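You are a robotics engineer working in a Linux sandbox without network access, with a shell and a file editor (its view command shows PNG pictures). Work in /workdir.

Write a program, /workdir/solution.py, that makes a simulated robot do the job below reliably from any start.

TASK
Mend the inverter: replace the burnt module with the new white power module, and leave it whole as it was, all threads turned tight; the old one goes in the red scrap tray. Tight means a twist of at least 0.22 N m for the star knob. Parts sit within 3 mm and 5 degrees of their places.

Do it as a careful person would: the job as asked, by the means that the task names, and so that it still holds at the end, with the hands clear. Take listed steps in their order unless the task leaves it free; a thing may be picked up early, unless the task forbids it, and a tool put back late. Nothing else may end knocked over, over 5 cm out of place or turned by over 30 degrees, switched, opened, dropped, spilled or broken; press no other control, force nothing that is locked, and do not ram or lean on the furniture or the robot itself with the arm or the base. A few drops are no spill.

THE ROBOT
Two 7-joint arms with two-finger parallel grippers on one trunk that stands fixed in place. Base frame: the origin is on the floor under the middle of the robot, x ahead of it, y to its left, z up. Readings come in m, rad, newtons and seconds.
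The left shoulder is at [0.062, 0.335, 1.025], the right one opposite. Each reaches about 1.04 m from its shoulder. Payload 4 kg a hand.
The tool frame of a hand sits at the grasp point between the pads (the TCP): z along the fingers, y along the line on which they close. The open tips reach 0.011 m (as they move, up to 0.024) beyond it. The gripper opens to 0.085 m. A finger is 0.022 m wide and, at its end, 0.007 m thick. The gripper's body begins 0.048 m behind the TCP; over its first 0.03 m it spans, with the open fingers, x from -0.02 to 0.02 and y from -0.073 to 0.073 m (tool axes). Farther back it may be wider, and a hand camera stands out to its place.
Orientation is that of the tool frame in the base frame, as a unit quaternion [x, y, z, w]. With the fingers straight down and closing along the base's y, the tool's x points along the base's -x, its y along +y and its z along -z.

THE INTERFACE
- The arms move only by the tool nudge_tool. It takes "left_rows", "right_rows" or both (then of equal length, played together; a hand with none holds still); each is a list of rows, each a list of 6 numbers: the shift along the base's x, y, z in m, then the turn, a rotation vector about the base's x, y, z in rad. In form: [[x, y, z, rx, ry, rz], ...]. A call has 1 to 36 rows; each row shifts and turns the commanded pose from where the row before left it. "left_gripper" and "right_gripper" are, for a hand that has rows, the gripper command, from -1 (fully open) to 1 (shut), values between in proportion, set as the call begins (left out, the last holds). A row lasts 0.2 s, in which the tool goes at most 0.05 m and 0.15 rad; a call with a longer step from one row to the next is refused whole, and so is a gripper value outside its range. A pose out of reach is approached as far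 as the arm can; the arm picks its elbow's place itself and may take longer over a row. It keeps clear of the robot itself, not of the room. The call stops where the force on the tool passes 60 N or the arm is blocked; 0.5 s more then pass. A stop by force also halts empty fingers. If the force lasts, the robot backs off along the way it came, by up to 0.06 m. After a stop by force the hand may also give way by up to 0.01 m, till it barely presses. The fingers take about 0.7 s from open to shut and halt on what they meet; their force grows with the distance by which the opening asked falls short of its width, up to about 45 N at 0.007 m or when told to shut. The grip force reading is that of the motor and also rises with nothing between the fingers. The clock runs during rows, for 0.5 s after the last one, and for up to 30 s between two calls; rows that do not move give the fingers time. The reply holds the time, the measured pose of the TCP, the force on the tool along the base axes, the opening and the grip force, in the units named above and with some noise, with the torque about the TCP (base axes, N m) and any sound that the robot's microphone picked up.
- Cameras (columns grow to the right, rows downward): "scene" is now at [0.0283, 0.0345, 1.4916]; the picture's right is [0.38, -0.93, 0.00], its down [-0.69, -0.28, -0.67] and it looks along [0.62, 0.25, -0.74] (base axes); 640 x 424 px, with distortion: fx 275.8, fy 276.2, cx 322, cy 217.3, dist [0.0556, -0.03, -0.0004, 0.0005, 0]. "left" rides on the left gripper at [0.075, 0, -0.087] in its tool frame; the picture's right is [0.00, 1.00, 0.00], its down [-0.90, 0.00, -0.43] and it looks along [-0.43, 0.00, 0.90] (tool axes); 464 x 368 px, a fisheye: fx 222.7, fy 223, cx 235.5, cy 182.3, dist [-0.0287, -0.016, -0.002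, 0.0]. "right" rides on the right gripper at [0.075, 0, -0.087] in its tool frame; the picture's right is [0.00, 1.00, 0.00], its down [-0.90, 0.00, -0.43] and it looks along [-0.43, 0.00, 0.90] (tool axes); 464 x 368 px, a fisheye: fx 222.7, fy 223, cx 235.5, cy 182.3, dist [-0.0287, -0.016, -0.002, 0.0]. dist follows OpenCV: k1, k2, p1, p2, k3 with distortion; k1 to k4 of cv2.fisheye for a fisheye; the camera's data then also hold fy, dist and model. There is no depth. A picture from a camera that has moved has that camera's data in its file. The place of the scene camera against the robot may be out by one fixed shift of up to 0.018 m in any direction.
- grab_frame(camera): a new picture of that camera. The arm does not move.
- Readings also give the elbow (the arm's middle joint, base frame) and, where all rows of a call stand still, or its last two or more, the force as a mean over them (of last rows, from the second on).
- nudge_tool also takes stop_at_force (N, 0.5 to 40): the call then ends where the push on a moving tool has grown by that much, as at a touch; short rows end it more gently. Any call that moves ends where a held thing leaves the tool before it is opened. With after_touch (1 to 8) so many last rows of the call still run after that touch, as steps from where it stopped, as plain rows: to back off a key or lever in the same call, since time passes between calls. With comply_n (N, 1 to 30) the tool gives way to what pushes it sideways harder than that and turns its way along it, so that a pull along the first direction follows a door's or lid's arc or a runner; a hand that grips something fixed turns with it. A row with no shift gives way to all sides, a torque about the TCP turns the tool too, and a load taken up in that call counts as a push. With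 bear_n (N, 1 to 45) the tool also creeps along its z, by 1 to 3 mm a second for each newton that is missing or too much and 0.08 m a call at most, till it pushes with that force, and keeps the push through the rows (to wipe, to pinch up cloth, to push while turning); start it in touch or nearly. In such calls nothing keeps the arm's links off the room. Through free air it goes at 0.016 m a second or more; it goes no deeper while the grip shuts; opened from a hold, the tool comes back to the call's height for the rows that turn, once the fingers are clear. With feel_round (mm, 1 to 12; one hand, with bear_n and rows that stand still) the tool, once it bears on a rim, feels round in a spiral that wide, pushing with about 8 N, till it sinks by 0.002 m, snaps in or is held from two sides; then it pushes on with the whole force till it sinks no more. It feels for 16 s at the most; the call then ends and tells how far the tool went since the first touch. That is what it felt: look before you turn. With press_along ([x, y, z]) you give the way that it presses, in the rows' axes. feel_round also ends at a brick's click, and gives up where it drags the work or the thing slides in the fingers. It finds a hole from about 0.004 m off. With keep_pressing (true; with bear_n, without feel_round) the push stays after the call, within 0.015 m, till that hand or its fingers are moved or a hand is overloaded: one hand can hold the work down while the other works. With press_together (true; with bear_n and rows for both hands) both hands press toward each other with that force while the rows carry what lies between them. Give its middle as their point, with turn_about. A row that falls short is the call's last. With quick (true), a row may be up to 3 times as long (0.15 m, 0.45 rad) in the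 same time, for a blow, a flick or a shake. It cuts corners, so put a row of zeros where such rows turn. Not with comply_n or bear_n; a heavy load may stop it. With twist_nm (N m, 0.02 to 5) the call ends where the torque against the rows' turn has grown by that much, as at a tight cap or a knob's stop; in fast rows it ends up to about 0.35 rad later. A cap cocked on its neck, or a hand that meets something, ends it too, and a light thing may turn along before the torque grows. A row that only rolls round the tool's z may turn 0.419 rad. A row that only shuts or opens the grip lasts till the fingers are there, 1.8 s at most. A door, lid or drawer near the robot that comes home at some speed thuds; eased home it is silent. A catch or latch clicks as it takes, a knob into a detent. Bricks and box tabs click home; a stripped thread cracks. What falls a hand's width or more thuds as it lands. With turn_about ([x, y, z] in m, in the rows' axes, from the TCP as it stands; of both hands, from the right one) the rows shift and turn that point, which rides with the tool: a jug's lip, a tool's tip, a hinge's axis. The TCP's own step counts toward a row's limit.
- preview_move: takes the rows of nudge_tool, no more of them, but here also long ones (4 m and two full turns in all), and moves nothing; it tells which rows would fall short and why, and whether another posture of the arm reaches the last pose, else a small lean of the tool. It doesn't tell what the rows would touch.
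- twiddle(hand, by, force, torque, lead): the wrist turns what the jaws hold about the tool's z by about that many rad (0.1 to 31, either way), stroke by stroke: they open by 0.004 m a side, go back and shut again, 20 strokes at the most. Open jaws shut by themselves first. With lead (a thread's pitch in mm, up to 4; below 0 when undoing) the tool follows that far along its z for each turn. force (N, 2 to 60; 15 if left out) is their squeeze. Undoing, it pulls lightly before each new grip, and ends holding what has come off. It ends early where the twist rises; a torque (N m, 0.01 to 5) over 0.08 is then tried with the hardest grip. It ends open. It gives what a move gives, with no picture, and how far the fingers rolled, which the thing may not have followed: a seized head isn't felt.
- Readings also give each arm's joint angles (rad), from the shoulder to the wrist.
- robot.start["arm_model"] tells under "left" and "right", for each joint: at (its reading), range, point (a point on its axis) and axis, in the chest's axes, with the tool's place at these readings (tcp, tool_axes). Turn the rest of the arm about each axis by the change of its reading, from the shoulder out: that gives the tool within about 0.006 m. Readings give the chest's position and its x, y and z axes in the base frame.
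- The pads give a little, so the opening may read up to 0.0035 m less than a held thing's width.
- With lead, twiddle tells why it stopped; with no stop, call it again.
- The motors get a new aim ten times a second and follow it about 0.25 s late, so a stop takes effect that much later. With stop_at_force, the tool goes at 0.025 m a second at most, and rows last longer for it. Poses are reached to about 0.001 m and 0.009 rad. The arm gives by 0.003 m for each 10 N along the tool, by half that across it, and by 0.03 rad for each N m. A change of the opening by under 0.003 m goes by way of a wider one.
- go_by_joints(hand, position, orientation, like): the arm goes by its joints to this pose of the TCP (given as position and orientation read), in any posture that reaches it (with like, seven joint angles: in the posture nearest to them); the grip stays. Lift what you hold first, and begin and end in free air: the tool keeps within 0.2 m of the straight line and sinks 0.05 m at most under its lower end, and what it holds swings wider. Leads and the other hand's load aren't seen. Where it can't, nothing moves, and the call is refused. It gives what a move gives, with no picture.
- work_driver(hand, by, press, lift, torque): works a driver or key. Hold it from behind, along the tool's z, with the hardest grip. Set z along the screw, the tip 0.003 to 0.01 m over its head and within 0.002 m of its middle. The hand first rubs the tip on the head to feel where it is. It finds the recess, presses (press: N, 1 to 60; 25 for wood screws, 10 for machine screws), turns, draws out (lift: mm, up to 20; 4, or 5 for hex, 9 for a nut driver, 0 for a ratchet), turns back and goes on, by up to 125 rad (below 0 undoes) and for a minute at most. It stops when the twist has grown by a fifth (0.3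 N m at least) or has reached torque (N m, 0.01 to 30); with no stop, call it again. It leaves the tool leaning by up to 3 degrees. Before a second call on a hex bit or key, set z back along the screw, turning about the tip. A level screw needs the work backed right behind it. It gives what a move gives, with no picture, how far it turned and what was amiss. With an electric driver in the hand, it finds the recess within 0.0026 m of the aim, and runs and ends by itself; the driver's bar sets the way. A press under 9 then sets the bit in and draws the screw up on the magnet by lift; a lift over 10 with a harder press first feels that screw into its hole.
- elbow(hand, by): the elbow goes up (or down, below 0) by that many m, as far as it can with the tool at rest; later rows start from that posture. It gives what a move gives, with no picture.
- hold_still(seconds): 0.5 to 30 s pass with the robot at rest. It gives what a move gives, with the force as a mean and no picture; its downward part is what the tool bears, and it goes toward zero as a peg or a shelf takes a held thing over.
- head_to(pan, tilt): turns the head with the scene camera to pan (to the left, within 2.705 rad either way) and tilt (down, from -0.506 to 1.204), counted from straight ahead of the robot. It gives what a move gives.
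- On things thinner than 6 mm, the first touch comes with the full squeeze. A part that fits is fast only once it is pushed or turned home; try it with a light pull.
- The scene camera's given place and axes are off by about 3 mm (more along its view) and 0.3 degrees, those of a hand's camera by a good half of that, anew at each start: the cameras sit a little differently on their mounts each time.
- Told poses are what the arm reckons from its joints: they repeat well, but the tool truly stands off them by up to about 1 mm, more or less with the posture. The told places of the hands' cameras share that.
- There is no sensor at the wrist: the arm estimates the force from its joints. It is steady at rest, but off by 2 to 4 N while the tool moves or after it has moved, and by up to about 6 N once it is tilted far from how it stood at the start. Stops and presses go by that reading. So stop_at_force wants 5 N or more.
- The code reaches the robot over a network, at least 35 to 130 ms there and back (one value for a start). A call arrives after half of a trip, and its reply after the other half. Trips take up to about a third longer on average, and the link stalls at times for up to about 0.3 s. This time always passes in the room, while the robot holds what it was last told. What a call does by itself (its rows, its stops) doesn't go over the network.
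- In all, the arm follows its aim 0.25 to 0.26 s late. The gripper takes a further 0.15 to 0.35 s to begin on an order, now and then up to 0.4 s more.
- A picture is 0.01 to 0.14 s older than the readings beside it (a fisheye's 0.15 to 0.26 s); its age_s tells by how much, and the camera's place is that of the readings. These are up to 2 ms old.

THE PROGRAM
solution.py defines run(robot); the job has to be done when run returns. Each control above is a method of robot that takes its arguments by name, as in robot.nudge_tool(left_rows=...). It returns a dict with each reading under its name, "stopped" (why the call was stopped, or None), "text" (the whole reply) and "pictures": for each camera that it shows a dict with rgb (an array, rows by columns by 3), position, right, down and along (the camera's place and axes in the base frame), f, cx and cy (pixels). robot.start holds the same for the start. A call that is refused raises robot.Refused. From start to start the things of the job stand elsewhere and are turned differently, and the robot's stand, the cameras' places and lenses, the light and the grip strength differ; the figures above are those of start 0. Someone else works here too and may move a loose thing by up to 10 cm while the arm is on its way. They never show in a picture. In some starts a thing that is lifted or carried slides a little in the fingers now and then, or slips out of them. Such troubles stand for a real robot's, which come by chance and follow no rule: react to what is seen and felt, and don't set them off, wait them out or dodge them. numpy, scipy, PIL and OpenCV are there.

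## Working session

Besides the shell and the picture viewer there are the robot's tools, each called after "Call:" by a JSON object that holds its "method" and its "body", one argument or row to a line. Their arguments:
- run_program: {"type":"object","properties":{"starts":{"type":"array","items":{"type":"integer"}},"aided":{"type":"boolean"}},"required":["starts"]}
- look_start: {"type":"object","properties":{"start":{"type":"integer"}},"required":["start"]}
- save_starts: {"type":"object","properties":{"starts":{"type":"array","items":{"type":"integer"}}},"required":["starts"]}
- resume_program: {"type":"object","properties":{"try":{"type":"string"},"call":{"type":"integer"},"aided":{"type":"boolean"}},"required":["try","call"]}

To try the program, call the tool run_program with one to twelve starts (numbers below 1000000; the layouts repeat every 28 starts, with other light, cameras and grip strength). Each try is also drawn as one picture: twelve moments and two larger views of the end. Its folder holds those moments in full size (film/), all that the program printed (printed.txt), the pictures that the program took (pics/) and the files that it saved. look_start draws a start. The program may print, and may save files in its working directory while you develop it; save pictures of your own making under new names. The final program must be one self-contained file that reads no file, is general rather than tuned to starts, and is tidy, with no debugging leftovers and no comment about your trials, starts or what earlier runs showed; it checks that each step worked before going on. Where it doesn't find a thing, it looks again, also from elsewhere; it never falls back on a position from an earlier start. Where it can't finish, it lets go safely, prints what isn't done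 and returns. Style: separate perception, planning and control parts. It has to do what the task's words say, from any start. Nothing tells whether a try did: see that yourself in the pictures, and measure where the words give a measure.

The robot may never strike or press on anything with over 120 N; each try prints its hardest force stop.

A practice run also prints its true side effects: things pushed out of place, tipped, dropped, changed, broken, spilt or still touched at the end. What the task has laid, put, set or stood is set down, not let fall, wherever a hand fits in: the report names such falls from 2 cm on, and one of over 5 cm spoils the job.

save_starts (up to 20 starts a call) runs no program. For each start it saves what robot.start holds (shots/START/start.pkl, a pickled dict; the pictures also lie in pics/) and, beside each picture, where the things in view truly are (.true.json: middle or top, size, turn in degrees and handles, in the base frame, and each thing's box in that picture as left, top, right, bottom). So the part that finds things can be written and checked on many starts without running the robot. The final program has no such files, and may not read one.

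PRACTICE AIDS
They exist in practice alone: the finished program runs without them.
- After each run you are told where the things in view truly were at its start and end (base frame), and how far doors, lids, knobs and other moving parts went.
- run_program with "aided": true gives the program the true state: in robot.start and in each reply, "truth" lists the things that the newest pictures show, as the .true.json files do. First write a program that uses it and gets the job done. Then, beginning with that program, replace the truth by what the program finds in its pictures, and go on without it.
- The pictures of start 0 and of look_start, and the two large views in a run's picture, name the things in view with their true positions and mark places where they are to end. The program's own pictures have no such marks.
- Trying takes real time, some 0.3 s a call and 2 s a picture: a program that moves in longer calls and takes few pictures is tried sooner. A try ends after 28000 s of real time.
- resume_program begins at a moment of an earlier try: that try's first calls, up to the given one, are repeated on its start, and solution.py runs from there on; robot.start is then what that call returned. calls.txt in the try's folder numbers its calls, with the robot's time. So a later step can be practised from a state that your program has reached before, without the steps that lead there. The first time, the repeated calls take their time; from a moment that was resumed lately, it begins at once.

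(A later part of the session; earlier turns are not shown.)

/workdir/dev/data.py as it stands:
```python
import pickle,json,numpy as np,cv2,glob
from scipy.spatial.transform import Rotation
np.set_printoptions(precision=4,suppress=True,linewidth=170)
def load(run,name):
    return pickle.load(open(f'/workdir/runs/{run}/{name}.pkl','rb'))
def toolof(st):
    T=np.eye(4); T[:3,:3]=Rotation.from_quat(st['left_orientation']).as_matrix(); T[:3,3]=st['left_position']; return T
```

```bash
cd /workdir && cat dev/p5_job.py dev/p9_dev.py
```

```text
# ======================================================================================
# The job
# ======================================================================================

GUARD_NAME, KNOB_NAME, BAR_NAME, TRAY_NAME = "guard", "knob", "clamp bar", "scrap tray"
NEW_NAME, BURNT_NAME = "new module", "burnt module"

GUARD_PLACE = pose(PLATE * Z)      # places on the heat sink
BAR_PLACE = pose((PLATE + 0.022) * Z)
KNOB_PLACE = pose((PLATE + 0.032) * Z)
SEAT_PLACES = [pose((x, 0, PLATE), np.pi / 2 * Z) for x in SEATS]

SURE = 0.6                         # the least score of a fit that is acted on
TIGHT = 0.38                       # N m: well over the 0.22 asked for, far below what the thread bears
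ATTEMPTS = 5


class Repair:
    def __init__(self, robot):
        self.robot = robot
        self.arm = Arm(robot)
        self.scene = None
        self.load = None           # the held part, with its pose in the tool frame
        self.grip = None
        self.seat = None           # the place of the burnt module on the heat sink

    # ---- moving and looking ----

    def move_to(self, goal):
        points = hand_points(self.arm.opening)
        if self.load:
            points = np.vstack([points, apply(self.load.frame, self.load.shape.points)])
        posture = self.arm.posture
        goal = posture.within_reach(goal)
        crossing = plan_crossing(self.scene, posture, self.arm.aim, goal, points)
        self.arm.travel(crossing)
        if distance(crossing[-1], goal) > 0.001:
            self.arm.descend(goal)

    def carried(self):
        return [self.load.at(self.arm.tool @ self.load.frame)] if self.load else []

    def look_from(self, position, yaw):
        self.move_to(fingers_down(position, yaw))
        view = self.arm.look()
        self.scene.map_bench(view, self.carried())
        return view

    def find_inverter(self):
        """The guard's pose, roughly, with the hand brought over it."""
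        for pan in (None, 0.4, 0.9, -0.1):
            if pan is not None:
                self.robot.head_to(pan=pan, tilt=0.85)
            view = View(self.robot.grab_frame(camera="scene")["pictures"]["scene"])
            fits = []
            for level in np.arange(0.68, 0.91, 0.05):
                ahead = view.eye + view.axes[2] * (level - view.eye[2]) / view.axes[2, 2]
                fits.append(search([view], Thing(GUARD_NAME, GUARD, pose(ahead)), (), 0.4, UPRIGHT))
            for fit in sorted(fits, key=lambda fit: -fit.score)[:2]:
                position = fit.frame[:3, 3]
                above = fingers_down([*(position[:2] - 0.1 * unit(position[:2])), max(position[2] + 0.2, 1.02)], -1.57)
                self.arm.take_posture(self.arm.posture.within_reach(above))
                fit = search([self.arm.look()], Thing(GUARD_NAME, GUARD, fit.frame), (), 0.15, UPRIGHT)
                if fit.score > 0.75:
                    return fit.frame
        raise Failure("the inverter was not found")

    def survey(self):
        """Measure the inverter from all round, which also calibrates the camera, and map the bench."""
        stow_right_arm(self.robot)
        self.arm.open_to(0.085)
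        guard = Thing(GUARD_NAME, GUARD, self.find_inverter())
        guard = guard.at(pose(guard.frame[:3, 3], (wrapped(yaw_of(guard.frame) + np.pi / 2, np.pi) - np.pi / 2) * Z))
        self.scene = Scene(guard.frame @ inverse(GUARD_PLACE))
        self.scene.put(guard, mounted=True)
        for _ in range(ATTEMPTS):
            views = []
            for height, yaw in ((0.18, -0.1), (0.18, -3.1), (0.18, -1.57), (0.11, -1.57)):
                self.move_to(fingers_down(apply(guard.frame, height * Z), yaw))
                views.append(self.arm.look())
            guard = guard.at(nearest_turn(search(views[-1:], guard, (), 0.15, UPRIGHT).frame, guard))
            self.arm.camera_error, fit = calibrate(views, guard)
            if fit.score > 0.85:
                break
        else:
            raise Failure("the inverter could not be measured")
        self.scene = scene = Scene(fit.frame @ inverse(GUARD_PLACE))
        parts = [(GUARD_NAME, GUARD, GUARD_PLACE), (KNOB_NAME, KNOB, KNOB_PLACE), (BAR_NAME, BAR, BAR_PLACE),
                 *[(f"module {index}", WHITE_MODULE, place) for index, place in enumerate(SEAT_PLACES)]]
        for name, shape, place in parts:
            scene.put(Thing(name, shape, scene.sink.frame @ place), mounted=True)
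        for name, shape in ((TRAY_NAME, TRAY), (NEW_NAME, WHITE_MODULE)):
            thing = Thing(name, shape, scene.sink.frame)
            fit = search(views[:3], thing, scene.others(), 0.4)
            scene.put(thing.at(fit.frame) if fit.score > SURE else self.hunt(thing))
        for view in views:
            scene.map_bench(view)

    def hunt(self, thing):
        """Look for a thing that is not where it should be, from more and more places."""
        scene = self.scene
        scene.remove(thing.name)
        around = [thing.frame[:3, 3], *[scene.sink.frame[:3, 3] + shift for shift in (-0.12 * X, -0.2 * Y, 0.2 * Y)]]
        for centre in around:
            for yaw in (-1.57, -3.1, -0.3):
                view = self.look_from([*centre[:2], scene.level + 0.2], yaw)
                flat = thing.at(pose([*centre[:2], scene.level], yaw_of(thing.frame) * Z))
                fit = search([view], flat, scene.others() + self.carried(), 0.3)
                if fit.score > SURE:
                    return thing.at(nearest_turn(fit.frame, thing))
        raise Failure(f"the {thing.name} was not found")

    def measure(self, view, thing):
        """The thing as the view shows it, at or near its last place, or None."""
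        others = self.scene.others(thing.name) + self.carried()
        fit = fit_pose([view], thing, others)
        if fit.confirmed - fit.refuted < 0.7 or fit.visible < 0.3:
            if thing.name == SINK_NAME:
                others = [other for other in others if other.name not in self.scene.mounted]
            fit = max(fit, search([view], thing, others, 0.15), key=lambda fit: fit.score)
            if fit.score < SURE:
                return None
        return thing.at(nearest_turn(fit.frame, thing))

    def locate(self, name, viewpoint):
        """Measure a thing from the viewpoint, a function of the thing, following it if it has been moved."""
        for _ in range(ATTEMPTS):
            known = self.scene.things[name]
            self.move_to(viewpoint(known))
            view = self.arm.look()
            found = self.measure(view, known)
            self.scene.put(found or self.hunt(known))
            if found and distance(found.frame, known.frame) < 0.012:
                self.scene.map_bench(view, self.carried())
                return view
        raise Failure(f"the {name} could not be measured")

    def locate_sink(self):
        """Measure the heat sink with the camera right over it; from beside it while the guard is in the hand."""
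        def viewpoint(sink):
            above = fingers_down(apply(sink.frame, 0.16 * Z), wrapped(yaw_of(sink.frame) + np.pi / 2, np.pi) - np.pi / 2)
            return above @ pose(-0.085 * Y if self.load and self.load.shape is GUARD else -0.055 * X)
        return self.locate(SINK_NAME, viewpoint)

    def locate_part(self, name):
        scene = self.scene
        if name not in scene.mounted or name == GUARD_NAME:
            mounted, before = name in scene.mounted, scene.things[name].frame
            self.locate(name, lambda thing: raised(plan_grip(scene, thing, self.arm.posture)[1], 0.055))
            if mounted:
                guard = scene.things[name]
                scene.put(scene.sink.at(guard.frame @ inverse(before) @ scene.sink.frame))
                scene.put(guard, mounted=True)
            return
        view = self.locate_sink()
        part = scene.things[name]
        turns = np.arange(4) * np.pi / 12 if part.shape is KNOB else [0]
        spread = np.array([0.0003, 0.0003, 1e-6, 1e-6, 1e-6, 0.2 if part.shape is KNOB else 0.02])
        fits = [fit_pose([view], part.at(part.frame @ pose(turn=turn * Z)), scene.others(name), spread, (3, 2))
                for turn in turns]
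        scene.put(part.at(max(fits, key=lambda fit: fit.score).frame), mounted=True)

    # ---- handling ----

    def close_on(self, name):
        """Look at the part, and take it between the fingers."""
        arm = self.arm
        arm.open_to(0.085)
        self.locate_part(name)
        part = self.scene.things[name]
        self.grip, tool = plan_grip(self.scene, part, arm.posture)
        arm.open_to(self.grip.width + self.grip.play)
        self.move_to(raised(tool, 0.035))
        if arm.lower_to(tool, 10) > 0.003:
            raise Mishap("the fingers met something on the way down")
        arm.grasp(self.grip.width)
        return part

    def lift(self, part):
        """Note how the gripped part lies in the hand, and take it up, clear of whatever it sat on."""
        held = inverse(self.arm.tool) @ part.frame
        held[1, 3] = 0
        self.load = part.at(held)
        self.scene.remove(part.name)
        if not self.arm.rise(0.02, stop_at_force=20):
            raise Mishap("it is stuck")

    def pick(self, name):
        part = self.close_on(name)
        fit = fit_pose([self.arm.look()], part, self.scene.others(name), IN_PLACE, (4, 2))
        self.lift(part.at(fit.frame) if fit.confirmed > 0.5 else part)

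    def allow_for_slide(self, view):
        """Measure how far the held part has slid down between the fingers."""
        expected = self.carried()[0]
        fit = fit_pose([view], expected, (), PLUMB)
        if fit.confirmed < 0.25 or distance(fit.frame, expected.frame) > 0.007:
            raise Mishap("it has shifted in the hand")
        self.load = self.load.at(inverse(view.tool) @ fit.frame)

    def let_go(self, mounted=False):
        part, self.load = self.carried()[0], None
        self.scene.put(part, mounted)
        self.arm.open_to(self.grip.width + self.grip.play)
        self.arm.rise(0.03)

    def put_down(self, place):
        """Set the held part down at the place. Tells whether it came to rest at the right height."""
        tool = place @ inverse(self.load.frame)
        self.move_to(raised(tool, 0.025))
        if abs(self.arm.set_down(tool)) > 0.0085:
            self.arm.rise(0.02)
            return False
        name = self.load.name
        self.let_go()
        part = self.scene.things[name]
        self.scene.put(part.at(pose([*part.frame[:2, 3], place[2, 3]], yaw_of(part.frame) * Z)))
        return True

    def park(self):
        for _ in range(ATTEMPTS):
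            place = plan_parking(self.scene, self.carried()[0], self.arm.posture)
            if place is None:
                break
            if self.put_down(place):
                return
            self.scene.bare[self.scene.cells_of(apply(place, self.load.shape.points))] = False
        raise Failure(f"there is no room on the bench for the {self.load.name}")

    def fit_in(self, place, depth, turns=1):
        """Bring the held part to its place on the heat sink and down the last depth. Tells whether it went home."""
        arm = self.arm
        if self.grip is not GRIPS[self.load.shape][0]:
            raise Mishap("it needs another grip")
        self.allow_for_slide(self.locate_sink())
        places = [self.scene.sink.frame @ place @ pose(turn=2 * np.pi * k / turns * Z) for k in range(turns)]
        place = plan_release(self.scene, places, self.load, self.grip.width + self.grip.play, arm.posture)
        tool = place @ inverse(self.load.frame)
        self.move_to(raised(tool, depth + 0.016))
        arm.descend(raised(tool, depth + 0.006))
        home = 0.0035
        if arm.set_down(tool) > home:
            arm.feel_for_hole()
        return abs(arm.tool[2, 3] - tool[2, 3]) < home

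    def install(self, name, place, depth, turns=1):
        self.pick(name)
        if not self.fit_in(place, depth, turns):
            self.arm.rise(depth + 0.01)
            raise Mishap("it did not go home")
        self.let_go(mounted=True)
        self.verify(name, place)

    def unscrew(self):
        """Turn the gripped knob off its thread."""
        for _ in range(10):
            self.arm.spin(-31)
            if "come off" in self.arm.stopped:
                return self.arm.grasp(self.grip.width)
        raise Failure("the knob does not come off its thread")

    def verify(self, name, place):
        """Make sure by a look that the part sits in its place on the heat sink."""
        scene = self.scene
        part = scene.things[name]
        scene.put(part.at(nearest_turn(scene.sink.frame @ place, part)), mounted=True)
        self.arm.open_to(0.085)
        view = self.locate_sink()
        part = scene.things[name]
        fit = fit_pose([view], part, scene.others(name), reaches=(5, 3, 2))
        off = step_between(part.frame, fit.frame)
        if fit.refuted > 0.3 or np.linalg.norm(off[:3]) > 0.0025 or abs(off[5]) > 0.065:
            scene.put(part.at(fit.frame))
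            raise Mishap("it does not sit in its place")

    def recover(self):
        """After a mishap: get the hand empty and clear."""
        for _ in range(ATTEMPTS):
            try:
                if self.load and self.arm.held_width:
                    self.arm.rise(0.02)
                    self.park()
                elif self.load:
                    lost, self.load = self.carried()[0], None
                    self.arm.rise(0.02)
                    self.arm.open_to(0.085)
                    self.scene.put(self.hunt(lost))
                else:
                    self.arm.open_to(min(self.arm.opening + 0.014, 0.085))
                    self.arm.rise(0.04)
                return
            except Mishap as mishap:
                print(f"  while recovering: {mishap}")
        raise Failure("the hand could not be freed")

    # ---- the steps ----

    def take_off_guard(self):
        self.pick(GUARD_NAME)
        self.park()

    def take_off_knob(self):
        arm = self.arm
        knob = self.close_on(KNOB_NAME)
        if KNOB_NAME in self.scene.mounted:
            held = inverse(arm.tool) @ knob.frame
            arm.wrench(0.5, 1.0)
            self.unscrew()
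            knob = knob.at(arm.tool @ held)
        self.lift(knob)
        self.park()

    def take_off_bar(self):
        self.pick(BAR_NAME)
        self.park()

    def find_burnt_module(self):
        self.arm.open_to(0.085)
        view = self.locate_sink()
        modules = [self.scene.things[f"module {index}"] for index in range(len(SEATS))]
        shades = [darkness(view, module) for module in modules]
        if np.ptp(shades) < 0.25:
            raise Mishap("neither module looks burnt")
        self.seat = SEAT_PLACES[np.argmax(shades)]
        self.scene.remove(modules[np.argmax(shades)].name)
        self.scene.put(Thing(BURNT_NAME, BURNT_MODULE, self.scene.sink.frame @ self.seat), mounted=True)

    def scrap_burnt_module(self):
        scene = self.scene
        self.pick(BURNT_NAME)

        def place_in(tray):
            places = [tray.frame @ pose(0.004 * Z, k * np.pi / 2 * Z) for k in range(4)]
            return plan_release(scene, places, self.load, self.grip.width + self.grip.play, self.arm.posture)

        self.locate(TRAY_NAME, lambda tray: raised(place_in(tray) @ inverse(self.load.frame) @ pose(-0.05 * X), 0.08))
        tray = scene.things[TRAY_NAME]
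        if not self.put_down(place_in(tray)):
            raise Mishap("it did not reach the floor of the tray")

    def fit_new_module(self):
        self.install(NEW_NAME, self.seat, 0.0065, turns=2)

    def fit_bar(self):
        self.install(BAR_NAME, BAR_PLACE, STUD_TOP - BAR_PLACE[2, 3])

    def fit_knob(self):
        arm = self.arm
        self.pick(KNOB_NAME)
        if not self.fit_in(pose((STUD_TOP - 0.0045) * Z), 0.0045, turns=6):
            self.unscrew()
            raise Mishap("it did not find the thread")
        knob, self.load = self.carried()[0], None
        self.scene.put(knob, mounted=True)
        start = arm.tool[2, 3]
        while start - arm.tool[2, 3] < 0.012:
            arm.spin(12, torque=0.25)
            if "twist" in arm.stopped:
                break
        if not 0.006 < start - arm.tool[2, 3] < 0.012:
            raise Mishap("it did not run down its thread")
        self.scene.put(knob.at(self.scene.sink.frame @ KNOB_PLACE), mounted=True)
        arm.open_to(self.grip.width + self.grip.play)
        arm.rise(0.03)

    def tighten_knob(self):
        self.close_on(KNOB_NAME)
        if not self.arm.wrench(-0.6, TIGHT):
            raise Mishap("it is not tight yet")
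        self.arm.open_to(self.grip.width + self.grip.play)
        self.arm.rise(0.03)
        self.verify(BAR_NAME, BAR_PLACE)

    def fit_guard(self):
        self.install(GUARD_NAME, GUARD_PLACE, 0.01)

    def do(self, step):
        for _ in range(ATTEMPTS):
            try:
                return step()
            except (Mishap, self.robot.Refused) as mishap:
                print(f"{step.__name__.replace('_', ' ')}: {mishap}; trying again")
                self.recover()
        raise Failure("it went wrong too often")

    def withdraw(self):
        """Set down what is held, and take the hand up and back from the work."""
        try:
            if self.load and self.arm.held_width:
                self.park()
        except (Mishap, Failure, self.robot.Refused):
            if self.load and self.arm.held_width:
                self.arm.lower_to(level_with(self.arm.aim, self.scene.sink.frame))
        self.load = None
        self.arm.open_to(min(self.arm.opening + 0.014, 0.085))
        self.arm.rise(0.05)


def nearest_turn(frame, thing):
    """Of the poses that look like this one, the one turned most like the thing's last pose."""
    turn = yaw_of(thing.frame) - yaw_of(frame)
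    return frame @ pose(turn=(turn - wrapped(turn, thing.shape.period)) * Z)


def run(robot):
    repair = Repair(robot)
    steps = [repair.survey, repair.take_off_guard, repair.take_off_knob, repair.take_off_bar,
             repair.find_burnt_module, repair.scrap_burnt_module, repair.fit_new_module, repair.fit_bar,
             repair.fit_knob, repair.tighten_knob, repair.fit_guard]
    try:
        while steps:
            repair.do(steps[0])
            steps.pop(0)
        print("The inverter is mended, and the burnt module lies in the scrap tray.")
    except Failure as failure:
        print(f"Stopped: {failure}. Not done:", ", ".join(step.__name__.replace("_", " ") for step in steps))
    repair.withdraw()


# ---- DEV ONLY ----
import pickle as _pk, traceback as _tb
np.set_printoptions(precision=4, suppress=True, linewidth=200)
_LOG = open('log.txt', 'w', buffering=1)
def _log(*a): print(*a, file=_LOG)
_print = print
def print(*a, **k):
    _print(*a, **k)
    if 'file' not in k: _print('PRINT', *a, file=_LOG)
def _fs(F): return f'{np.round(F[:3,3]*1e3,1)} yaw {np.degrees(yaw_of(F)):.1f} tilt {np.degrees(min(tilt_of(F),np.pi-tilt_of(F))):.1f}'
class _Rob:
    def __init__(s, r): s.r = r; s.start = r.start; s.Refused = r.Refused; s.n = 0; s.state = r.start; s.job = None
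    def __getattr__(s, name):
        f = getattr(s.r, name)
        def g(**k):
            s.n += 1
            try: d = f(**k)
            except s.r.Refused as e: _log(s.n, name, 'REFUSED', e); raise
            if name == 'grab_frame':
                j = s.job
                _pk.dump({**d, 'state': {a: b for a, b in s.state.items() if a.startswith('left_')}, 'mount': j.arm.camera_error,
                          'things': {n: t.frame for n, t in j.scene.things.items()} if j.scene else {}, 'load': j.load and (j.load.name, j.load.frame)}, open(f'p{s.n:03d}.pkl', 'wb'))
                _log(s.n, 'PIC', '; '.join(f"{t['name'].split()[0]} {t['centre'][:2]} {t['foot_top_z'][0]} y{t['yaw']} t{t['tilt']}" for t in d.get('truth', []) if 'centre' in t and 'yaw' in t and t['name'].split()[-1] not in ('caddy', 'leaflet', 'cloth', 'mat', 'bin')))
                return d
            s.state = d
            T = pose(d['left_position'], Rotation.from_quat(d['left_orientation']).as_rotvec())
            kk = {a: (f'{len(b)}x sum {np.round(np.sum(b,0)[:3]*1e3,1)} {np.degrees(np.sum(b,0)[5]):.1f}' if a.endswith('rows') else np.round(b, 2) if not isinstance(b, str) else b) for a, b in k.items()}
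            extra = [l for l in d['text'].split('\n') if l and not l.startswith(('left_', 'right_', 'chest', 'head', 't:', 'left joints', 'right joints', 'done', 'stopped in'))]
            _log(s.n, f"t{d['t']:.0f}", name, ' '.join(f'{a}={b}' for a, b in kk.items()), '->', _fs(T @ pose(turn=np.pi*Y)), 'w', d['left_gripper_width'], 'F', d['left_wrist_force'], 'Tz', d['left_ft_torque'][2], 'j7', d['left_joint angles'][6], (d['stopped'] or '').replace('the force on the tool changed by as much as was asked; the commanded pose now lies on the row\'s line, as far along as the tool got','TOUCH').replace(' (left hand)',''), extra or '')
            return d
        return g
def _wrap(name):
    f = globals()[name]
    def g(views, thing, *a, **k):
        _depth.append(1)
        try: r = f(views, thing, *a, **k)
        finally: _depth.pop()
        q = r[1] if name == 'calibrate' else r
        if not _depth: _log('     ', name, thing.name, _fs(q.frame), 'moved', np.round(step_between(thing.frame, q.frame)*1e3, 1), f'vis {q.visible:.2f} conf {q.confirmed:.2f} ref {q.refuted:.2f}', r[0] if name == 'calibrate' else '')
        return r
    globals()[name] = g
_depth = []
for _n in ('fit_pose', 'search', 'calibrate'): _wrap(_n)
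def _wrapm(cls, name, show=False):
    f = getattr(cls, name)
    def g(s, *a, **k):
        if not show: _log('==', name, *[x.__name__ if callable(x) else x for x in a if isinstance(x, str) or callable(x)])
        r = f(s, *a, **k)
        if show: _log('     ', name, '=', r, _fs(s.load.frame) if getattr(s, 'load', None) else '')
        return r
    setattr(cls, name, g)
for _n in ('do', 'close_on', 'park', 'fit_in', 'verify', 'recover', 'hunt', 'withdraw'): _wrapm(Repair, _n)
_wrapm(Repair, 'allow_for_slide', True); _wrapm(Arm, 'set_down', True)
_init = Repair.__init__
def _i(s, robot): _init(s, robot); robot.job = s
Repair.__init__ = _i
_run = run
def run(robot):
    try: _run(_Rob(robot))
    except Exception: _log(_tb.format_exc()); raise
```

```bash
cd /workdir && cat dev/vis.py dev/summ.py dev/mont.py dev/zoom.py; ls runs; cat runs/017_start0/log.txt | cut -c1-260
```

```text
import sys; sys.path.insert(0,'/workdir/dev')
from data import *
import os
for f in ('p1_geometry','p2_perception','p3_planning'):
    if os.path.exists(f'/workdir/dev/{f}.py'): exec(open(f'/workdir/dev/{f}.py').read())
def mkview(run,name,mount=np.zeros(6),w=None):
    d=load(run,name); p=list(d['pictures'].values())[0]
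    if p['model']!='fisheye': return View(p),d
    if d.get('state'): T=toolof(d['state']); w=d['state']['left_gripper_width']
    else:
        C=np.eye(4); C[:3,:3]=np.array([p['right'],p['down'],p['along']]).T; C[:3,3]=p['position']
        s=pickle.load(open('/workdir/shots/%s/start.pkl'%run.split('start')[1],'rb')); q=s['pictures']['left']
        C0=np.eye(4); C0[:3,:3]=np.array([q['right'],q['down'],q['along']]).T; C0[:3,3]=q['position']
        T=C@inverse(C0)@toolof(s); w=w or 0.085
    return View(p,T,w).remount(mount),d
def draw(view,things=(),others=(),sc=2,hand=False,base=None):
    im=view.rgb if base is None else base
    im=cv2.resize((255*(im/255.)**0.75).astype(np.uint8)[:,:,::-1].copy(),None,fx=sc,fy=sc,interpolation=cv2.INTER_CUBIC)
    P=lambda q:tuple(int(round(((x+0.5)*sc-0.5)*16)) for x in q)
    if hand:
        for pr in view.hand.shape.prisms:
            for q in view.project(apply(view.hand.frame,pr.edge_points)): cv2.circle(im,P(q),12,(255,255,0),-1,cv2.LINE_AA,4)
    for t in things:
        o=outline_of(view,t,[x for x in others if x is not t])
        if not len(o.points): continue
        e=find_edges(view,o,2)
        for q,x in zip(o.pixels,e): cv2.circle(im,P(q),16,(0,0,255) if np.isnan(x) else (0,255,0) if abs(x)<1.2 else (0,255,255),-1,cv2.LINE_AA,4)
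    return im
def grid(ims,cols,out):
    h=max(i.shape[0] for i in ims); w=max(i.shape[1] for i in ims)
    M=np.zeros((h*((len(ims)+cols-1)//cols),w*cols,3),np.uint8)
    for k,i in enumerate(ims): M[h*(k//cols):h*(k//cols)+i.shape[0],w*(k%cols):w*(k%cols)+i.shape[1]]=i
    cv2.imwrite(out,M)
SH={'guard':GUARD,'heat sink':SINK,'bar':BAR,'knob':KNOB,'white':WHITE_MODULE,'burnt':BURNT_MODULE,'tray':TRAY}
def truths(d):
    out=[]
    for t in d['truth']:
        for k,s in SH.items():
            if k in t['name'] and 'centre' in t:
                yaw=np.radians(t['yaw'])+(np.pi/2 if k in('white','burnt') else 0)
                n=k if not(k=='white' and t['centre'][2]>0.78 and abs(t['centre'][0]-.665)<.003 and abs((t['centre'][1]*1000+.5)//1%50-21)<2) else 'good'
                out.append(Thing(n,s,pose([*t['centre'][:2],t['foot_top_z'][0]],yaw*Z)))
    return out
NM={'new module':WHITE_MODULE,'burnt module':BURNT_MODULE,'guard':GUARD,'knob':KNOB,'clamp bar':BAR,'heat sink':SINK,'scrap tray':TRAY,'module 0':WHITE_MODULE,'module 1':WHITE_MODULE}
def shot(run,n):
    d=load(run,n); v,d=mkview(run,n,d['mount'])
    o={k:Thing(k,NM[k],F) for k,F in d['things'].items()}
    if d['load']: o['load']=Thing(d['load'][0],NM[d['load'][0]],v.tool@d['load'][1])
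    return v,o,d
def shots(pattern):
    for f in sorted(glob.glob(f'/workdir/runs/{pattern}/p[0-9]*.pkl')):
        yield f.split('/')[-2],os.path.basename(f)[:-4]
import sys,glob,re
for f in sorted(glob.glob(f'/workdir/runs/{sys.argv[1]}/log.txt')):
    out=[];prev=''
    for l in open(f):
        if l.startswith('== do'): out.append('|'+''.join(w[0] for w in l.split()[2].split('_'))+':')
        elif 'set_down =' in l: out.append('%.1f'%(float(l.split()[2])*1e3))
        elif 'allow_for_slide' in l:
            m=re.search(r'moved \[(.*?)\].*conf (\S+)',prev)
            out.append('[s%s c%s]'%(m[1].split()[2],m[2]) if m else '[s?]')
        elif l.startswith('PRINT'): out.append('<'+l[6:].strip().replace('; trying again','')[:70]+'>')
        elif l.startswith('== hunt'): out.append('HUNT')
        elif 'Traceback' in l: out.append('CRASH')
        if 'feel_round' in l: out.append('FEEL'+(re.search(r'touch: (\[.*?\])',l) or [0,''])[1])
        if 'twist_nm=0.' in l: out.append('W'+re.search(r'row (\d+)|$',l)[0])
        for h in re.findall(r'heard: ([a-z, ]*)',l): out.append(h.upper())
        if 'passed its limit' in l or 'blocked' in l: out.append('FORCESTOP')
        if 'left the tool' in l: out.append('SLIP')
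        prev=l
    print(f.split('/')[-2],' '.join(out))
import sys,pickle,numpy as np,cv2
def load(f):
    if f.endswith('.pkl'):
        d=pickle.load(open(f,'rb')); p=d['pictures'] if 'pictures' in d else {'x':d}
        return list(p.values())[0]['rgb'][:,:,::-1]
    return cv2.imread(f)
out=sys.argv[1]; sc=float(sys.argv[2]); cols=int(sys.argv[3])
ims=[cv2.resize(np.ascontiguousarray(load(f)),None,fx=sc,fy=sc,interpolation=cv2.INTER_CUBIC if sc>1 else cv2.INTER_AREA) for f in sys.argv[4:]]
h=max(i.shape[0] for i in ims); w=max(i.shape[1] for i in ims)
M=np.zeros((h*((len(ims)+cols-1)//cols),w*cols,3),np.uint8)
for k,i in enumerate(ims):
    cv2.putText(i,sys.argv[4+k].split('/')[-1],(4,16),0,0.55,(0,255,255),1)
    M[h*(k//cols):h*(k//cols)+i.shape[0],w*(k%cols):w*(k%cols)+i.shape[1]]=i
cv2.imwrite(out,M)
import sys,pickle,numpy as np,cv2
# zoom.py out scale file x0 y0 x1 y1 [file x0 y0 x1 y1 ...]
out=sys.argv[1]; sc=float(sys.argv[2]); a=sys.argv[3:]; ims=[]
for i in range(0,len(a),5):
    f=a[i]; x0,y0,x1,y1=map(int,a[i+1:i+5])
    im=list(pickle.load(open(f,'rb'))['pictures'].values())[0]['rgb'][:,:,::-1] if f.endswith('pkl') else cv2.imread(f)
    im=(255*(im/255.)**0.7).astype(np.uint8)
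    ims.append(cv2.resize(np.ascontiguousarray(im[y0:y1,x0:x1]),None,fx=sc,fy=sc,interpolation=cv2.INTER_CUBIC))
h=max(i.shape[0] for i in ims)
cv2.imwrite(out,np.hstack([np.pad(i,((0,h-i.shape[0]),(0,4),(0,0))) for i in ims]))
002_start1
004_start0
005_start0
006_start0
007_start0
008_start0
009_start0
010_start0
011_start0
012_start0
013_start0
014_start1
014_start11
014_start2
014_start23
014_start3
014_start5
014_start7
014_start9
015_start0
015_start11
015_start2
015_start26
015_start3
015_start7
016_start0
016_start26
017_start10
017_start11
017_start12
017_start13
017_start14
017_start15
017_start16
017_start17
017_start26
017_start4
017_start6
017_start8cat: runs/017_start0/log.txt: No such file or directory
```

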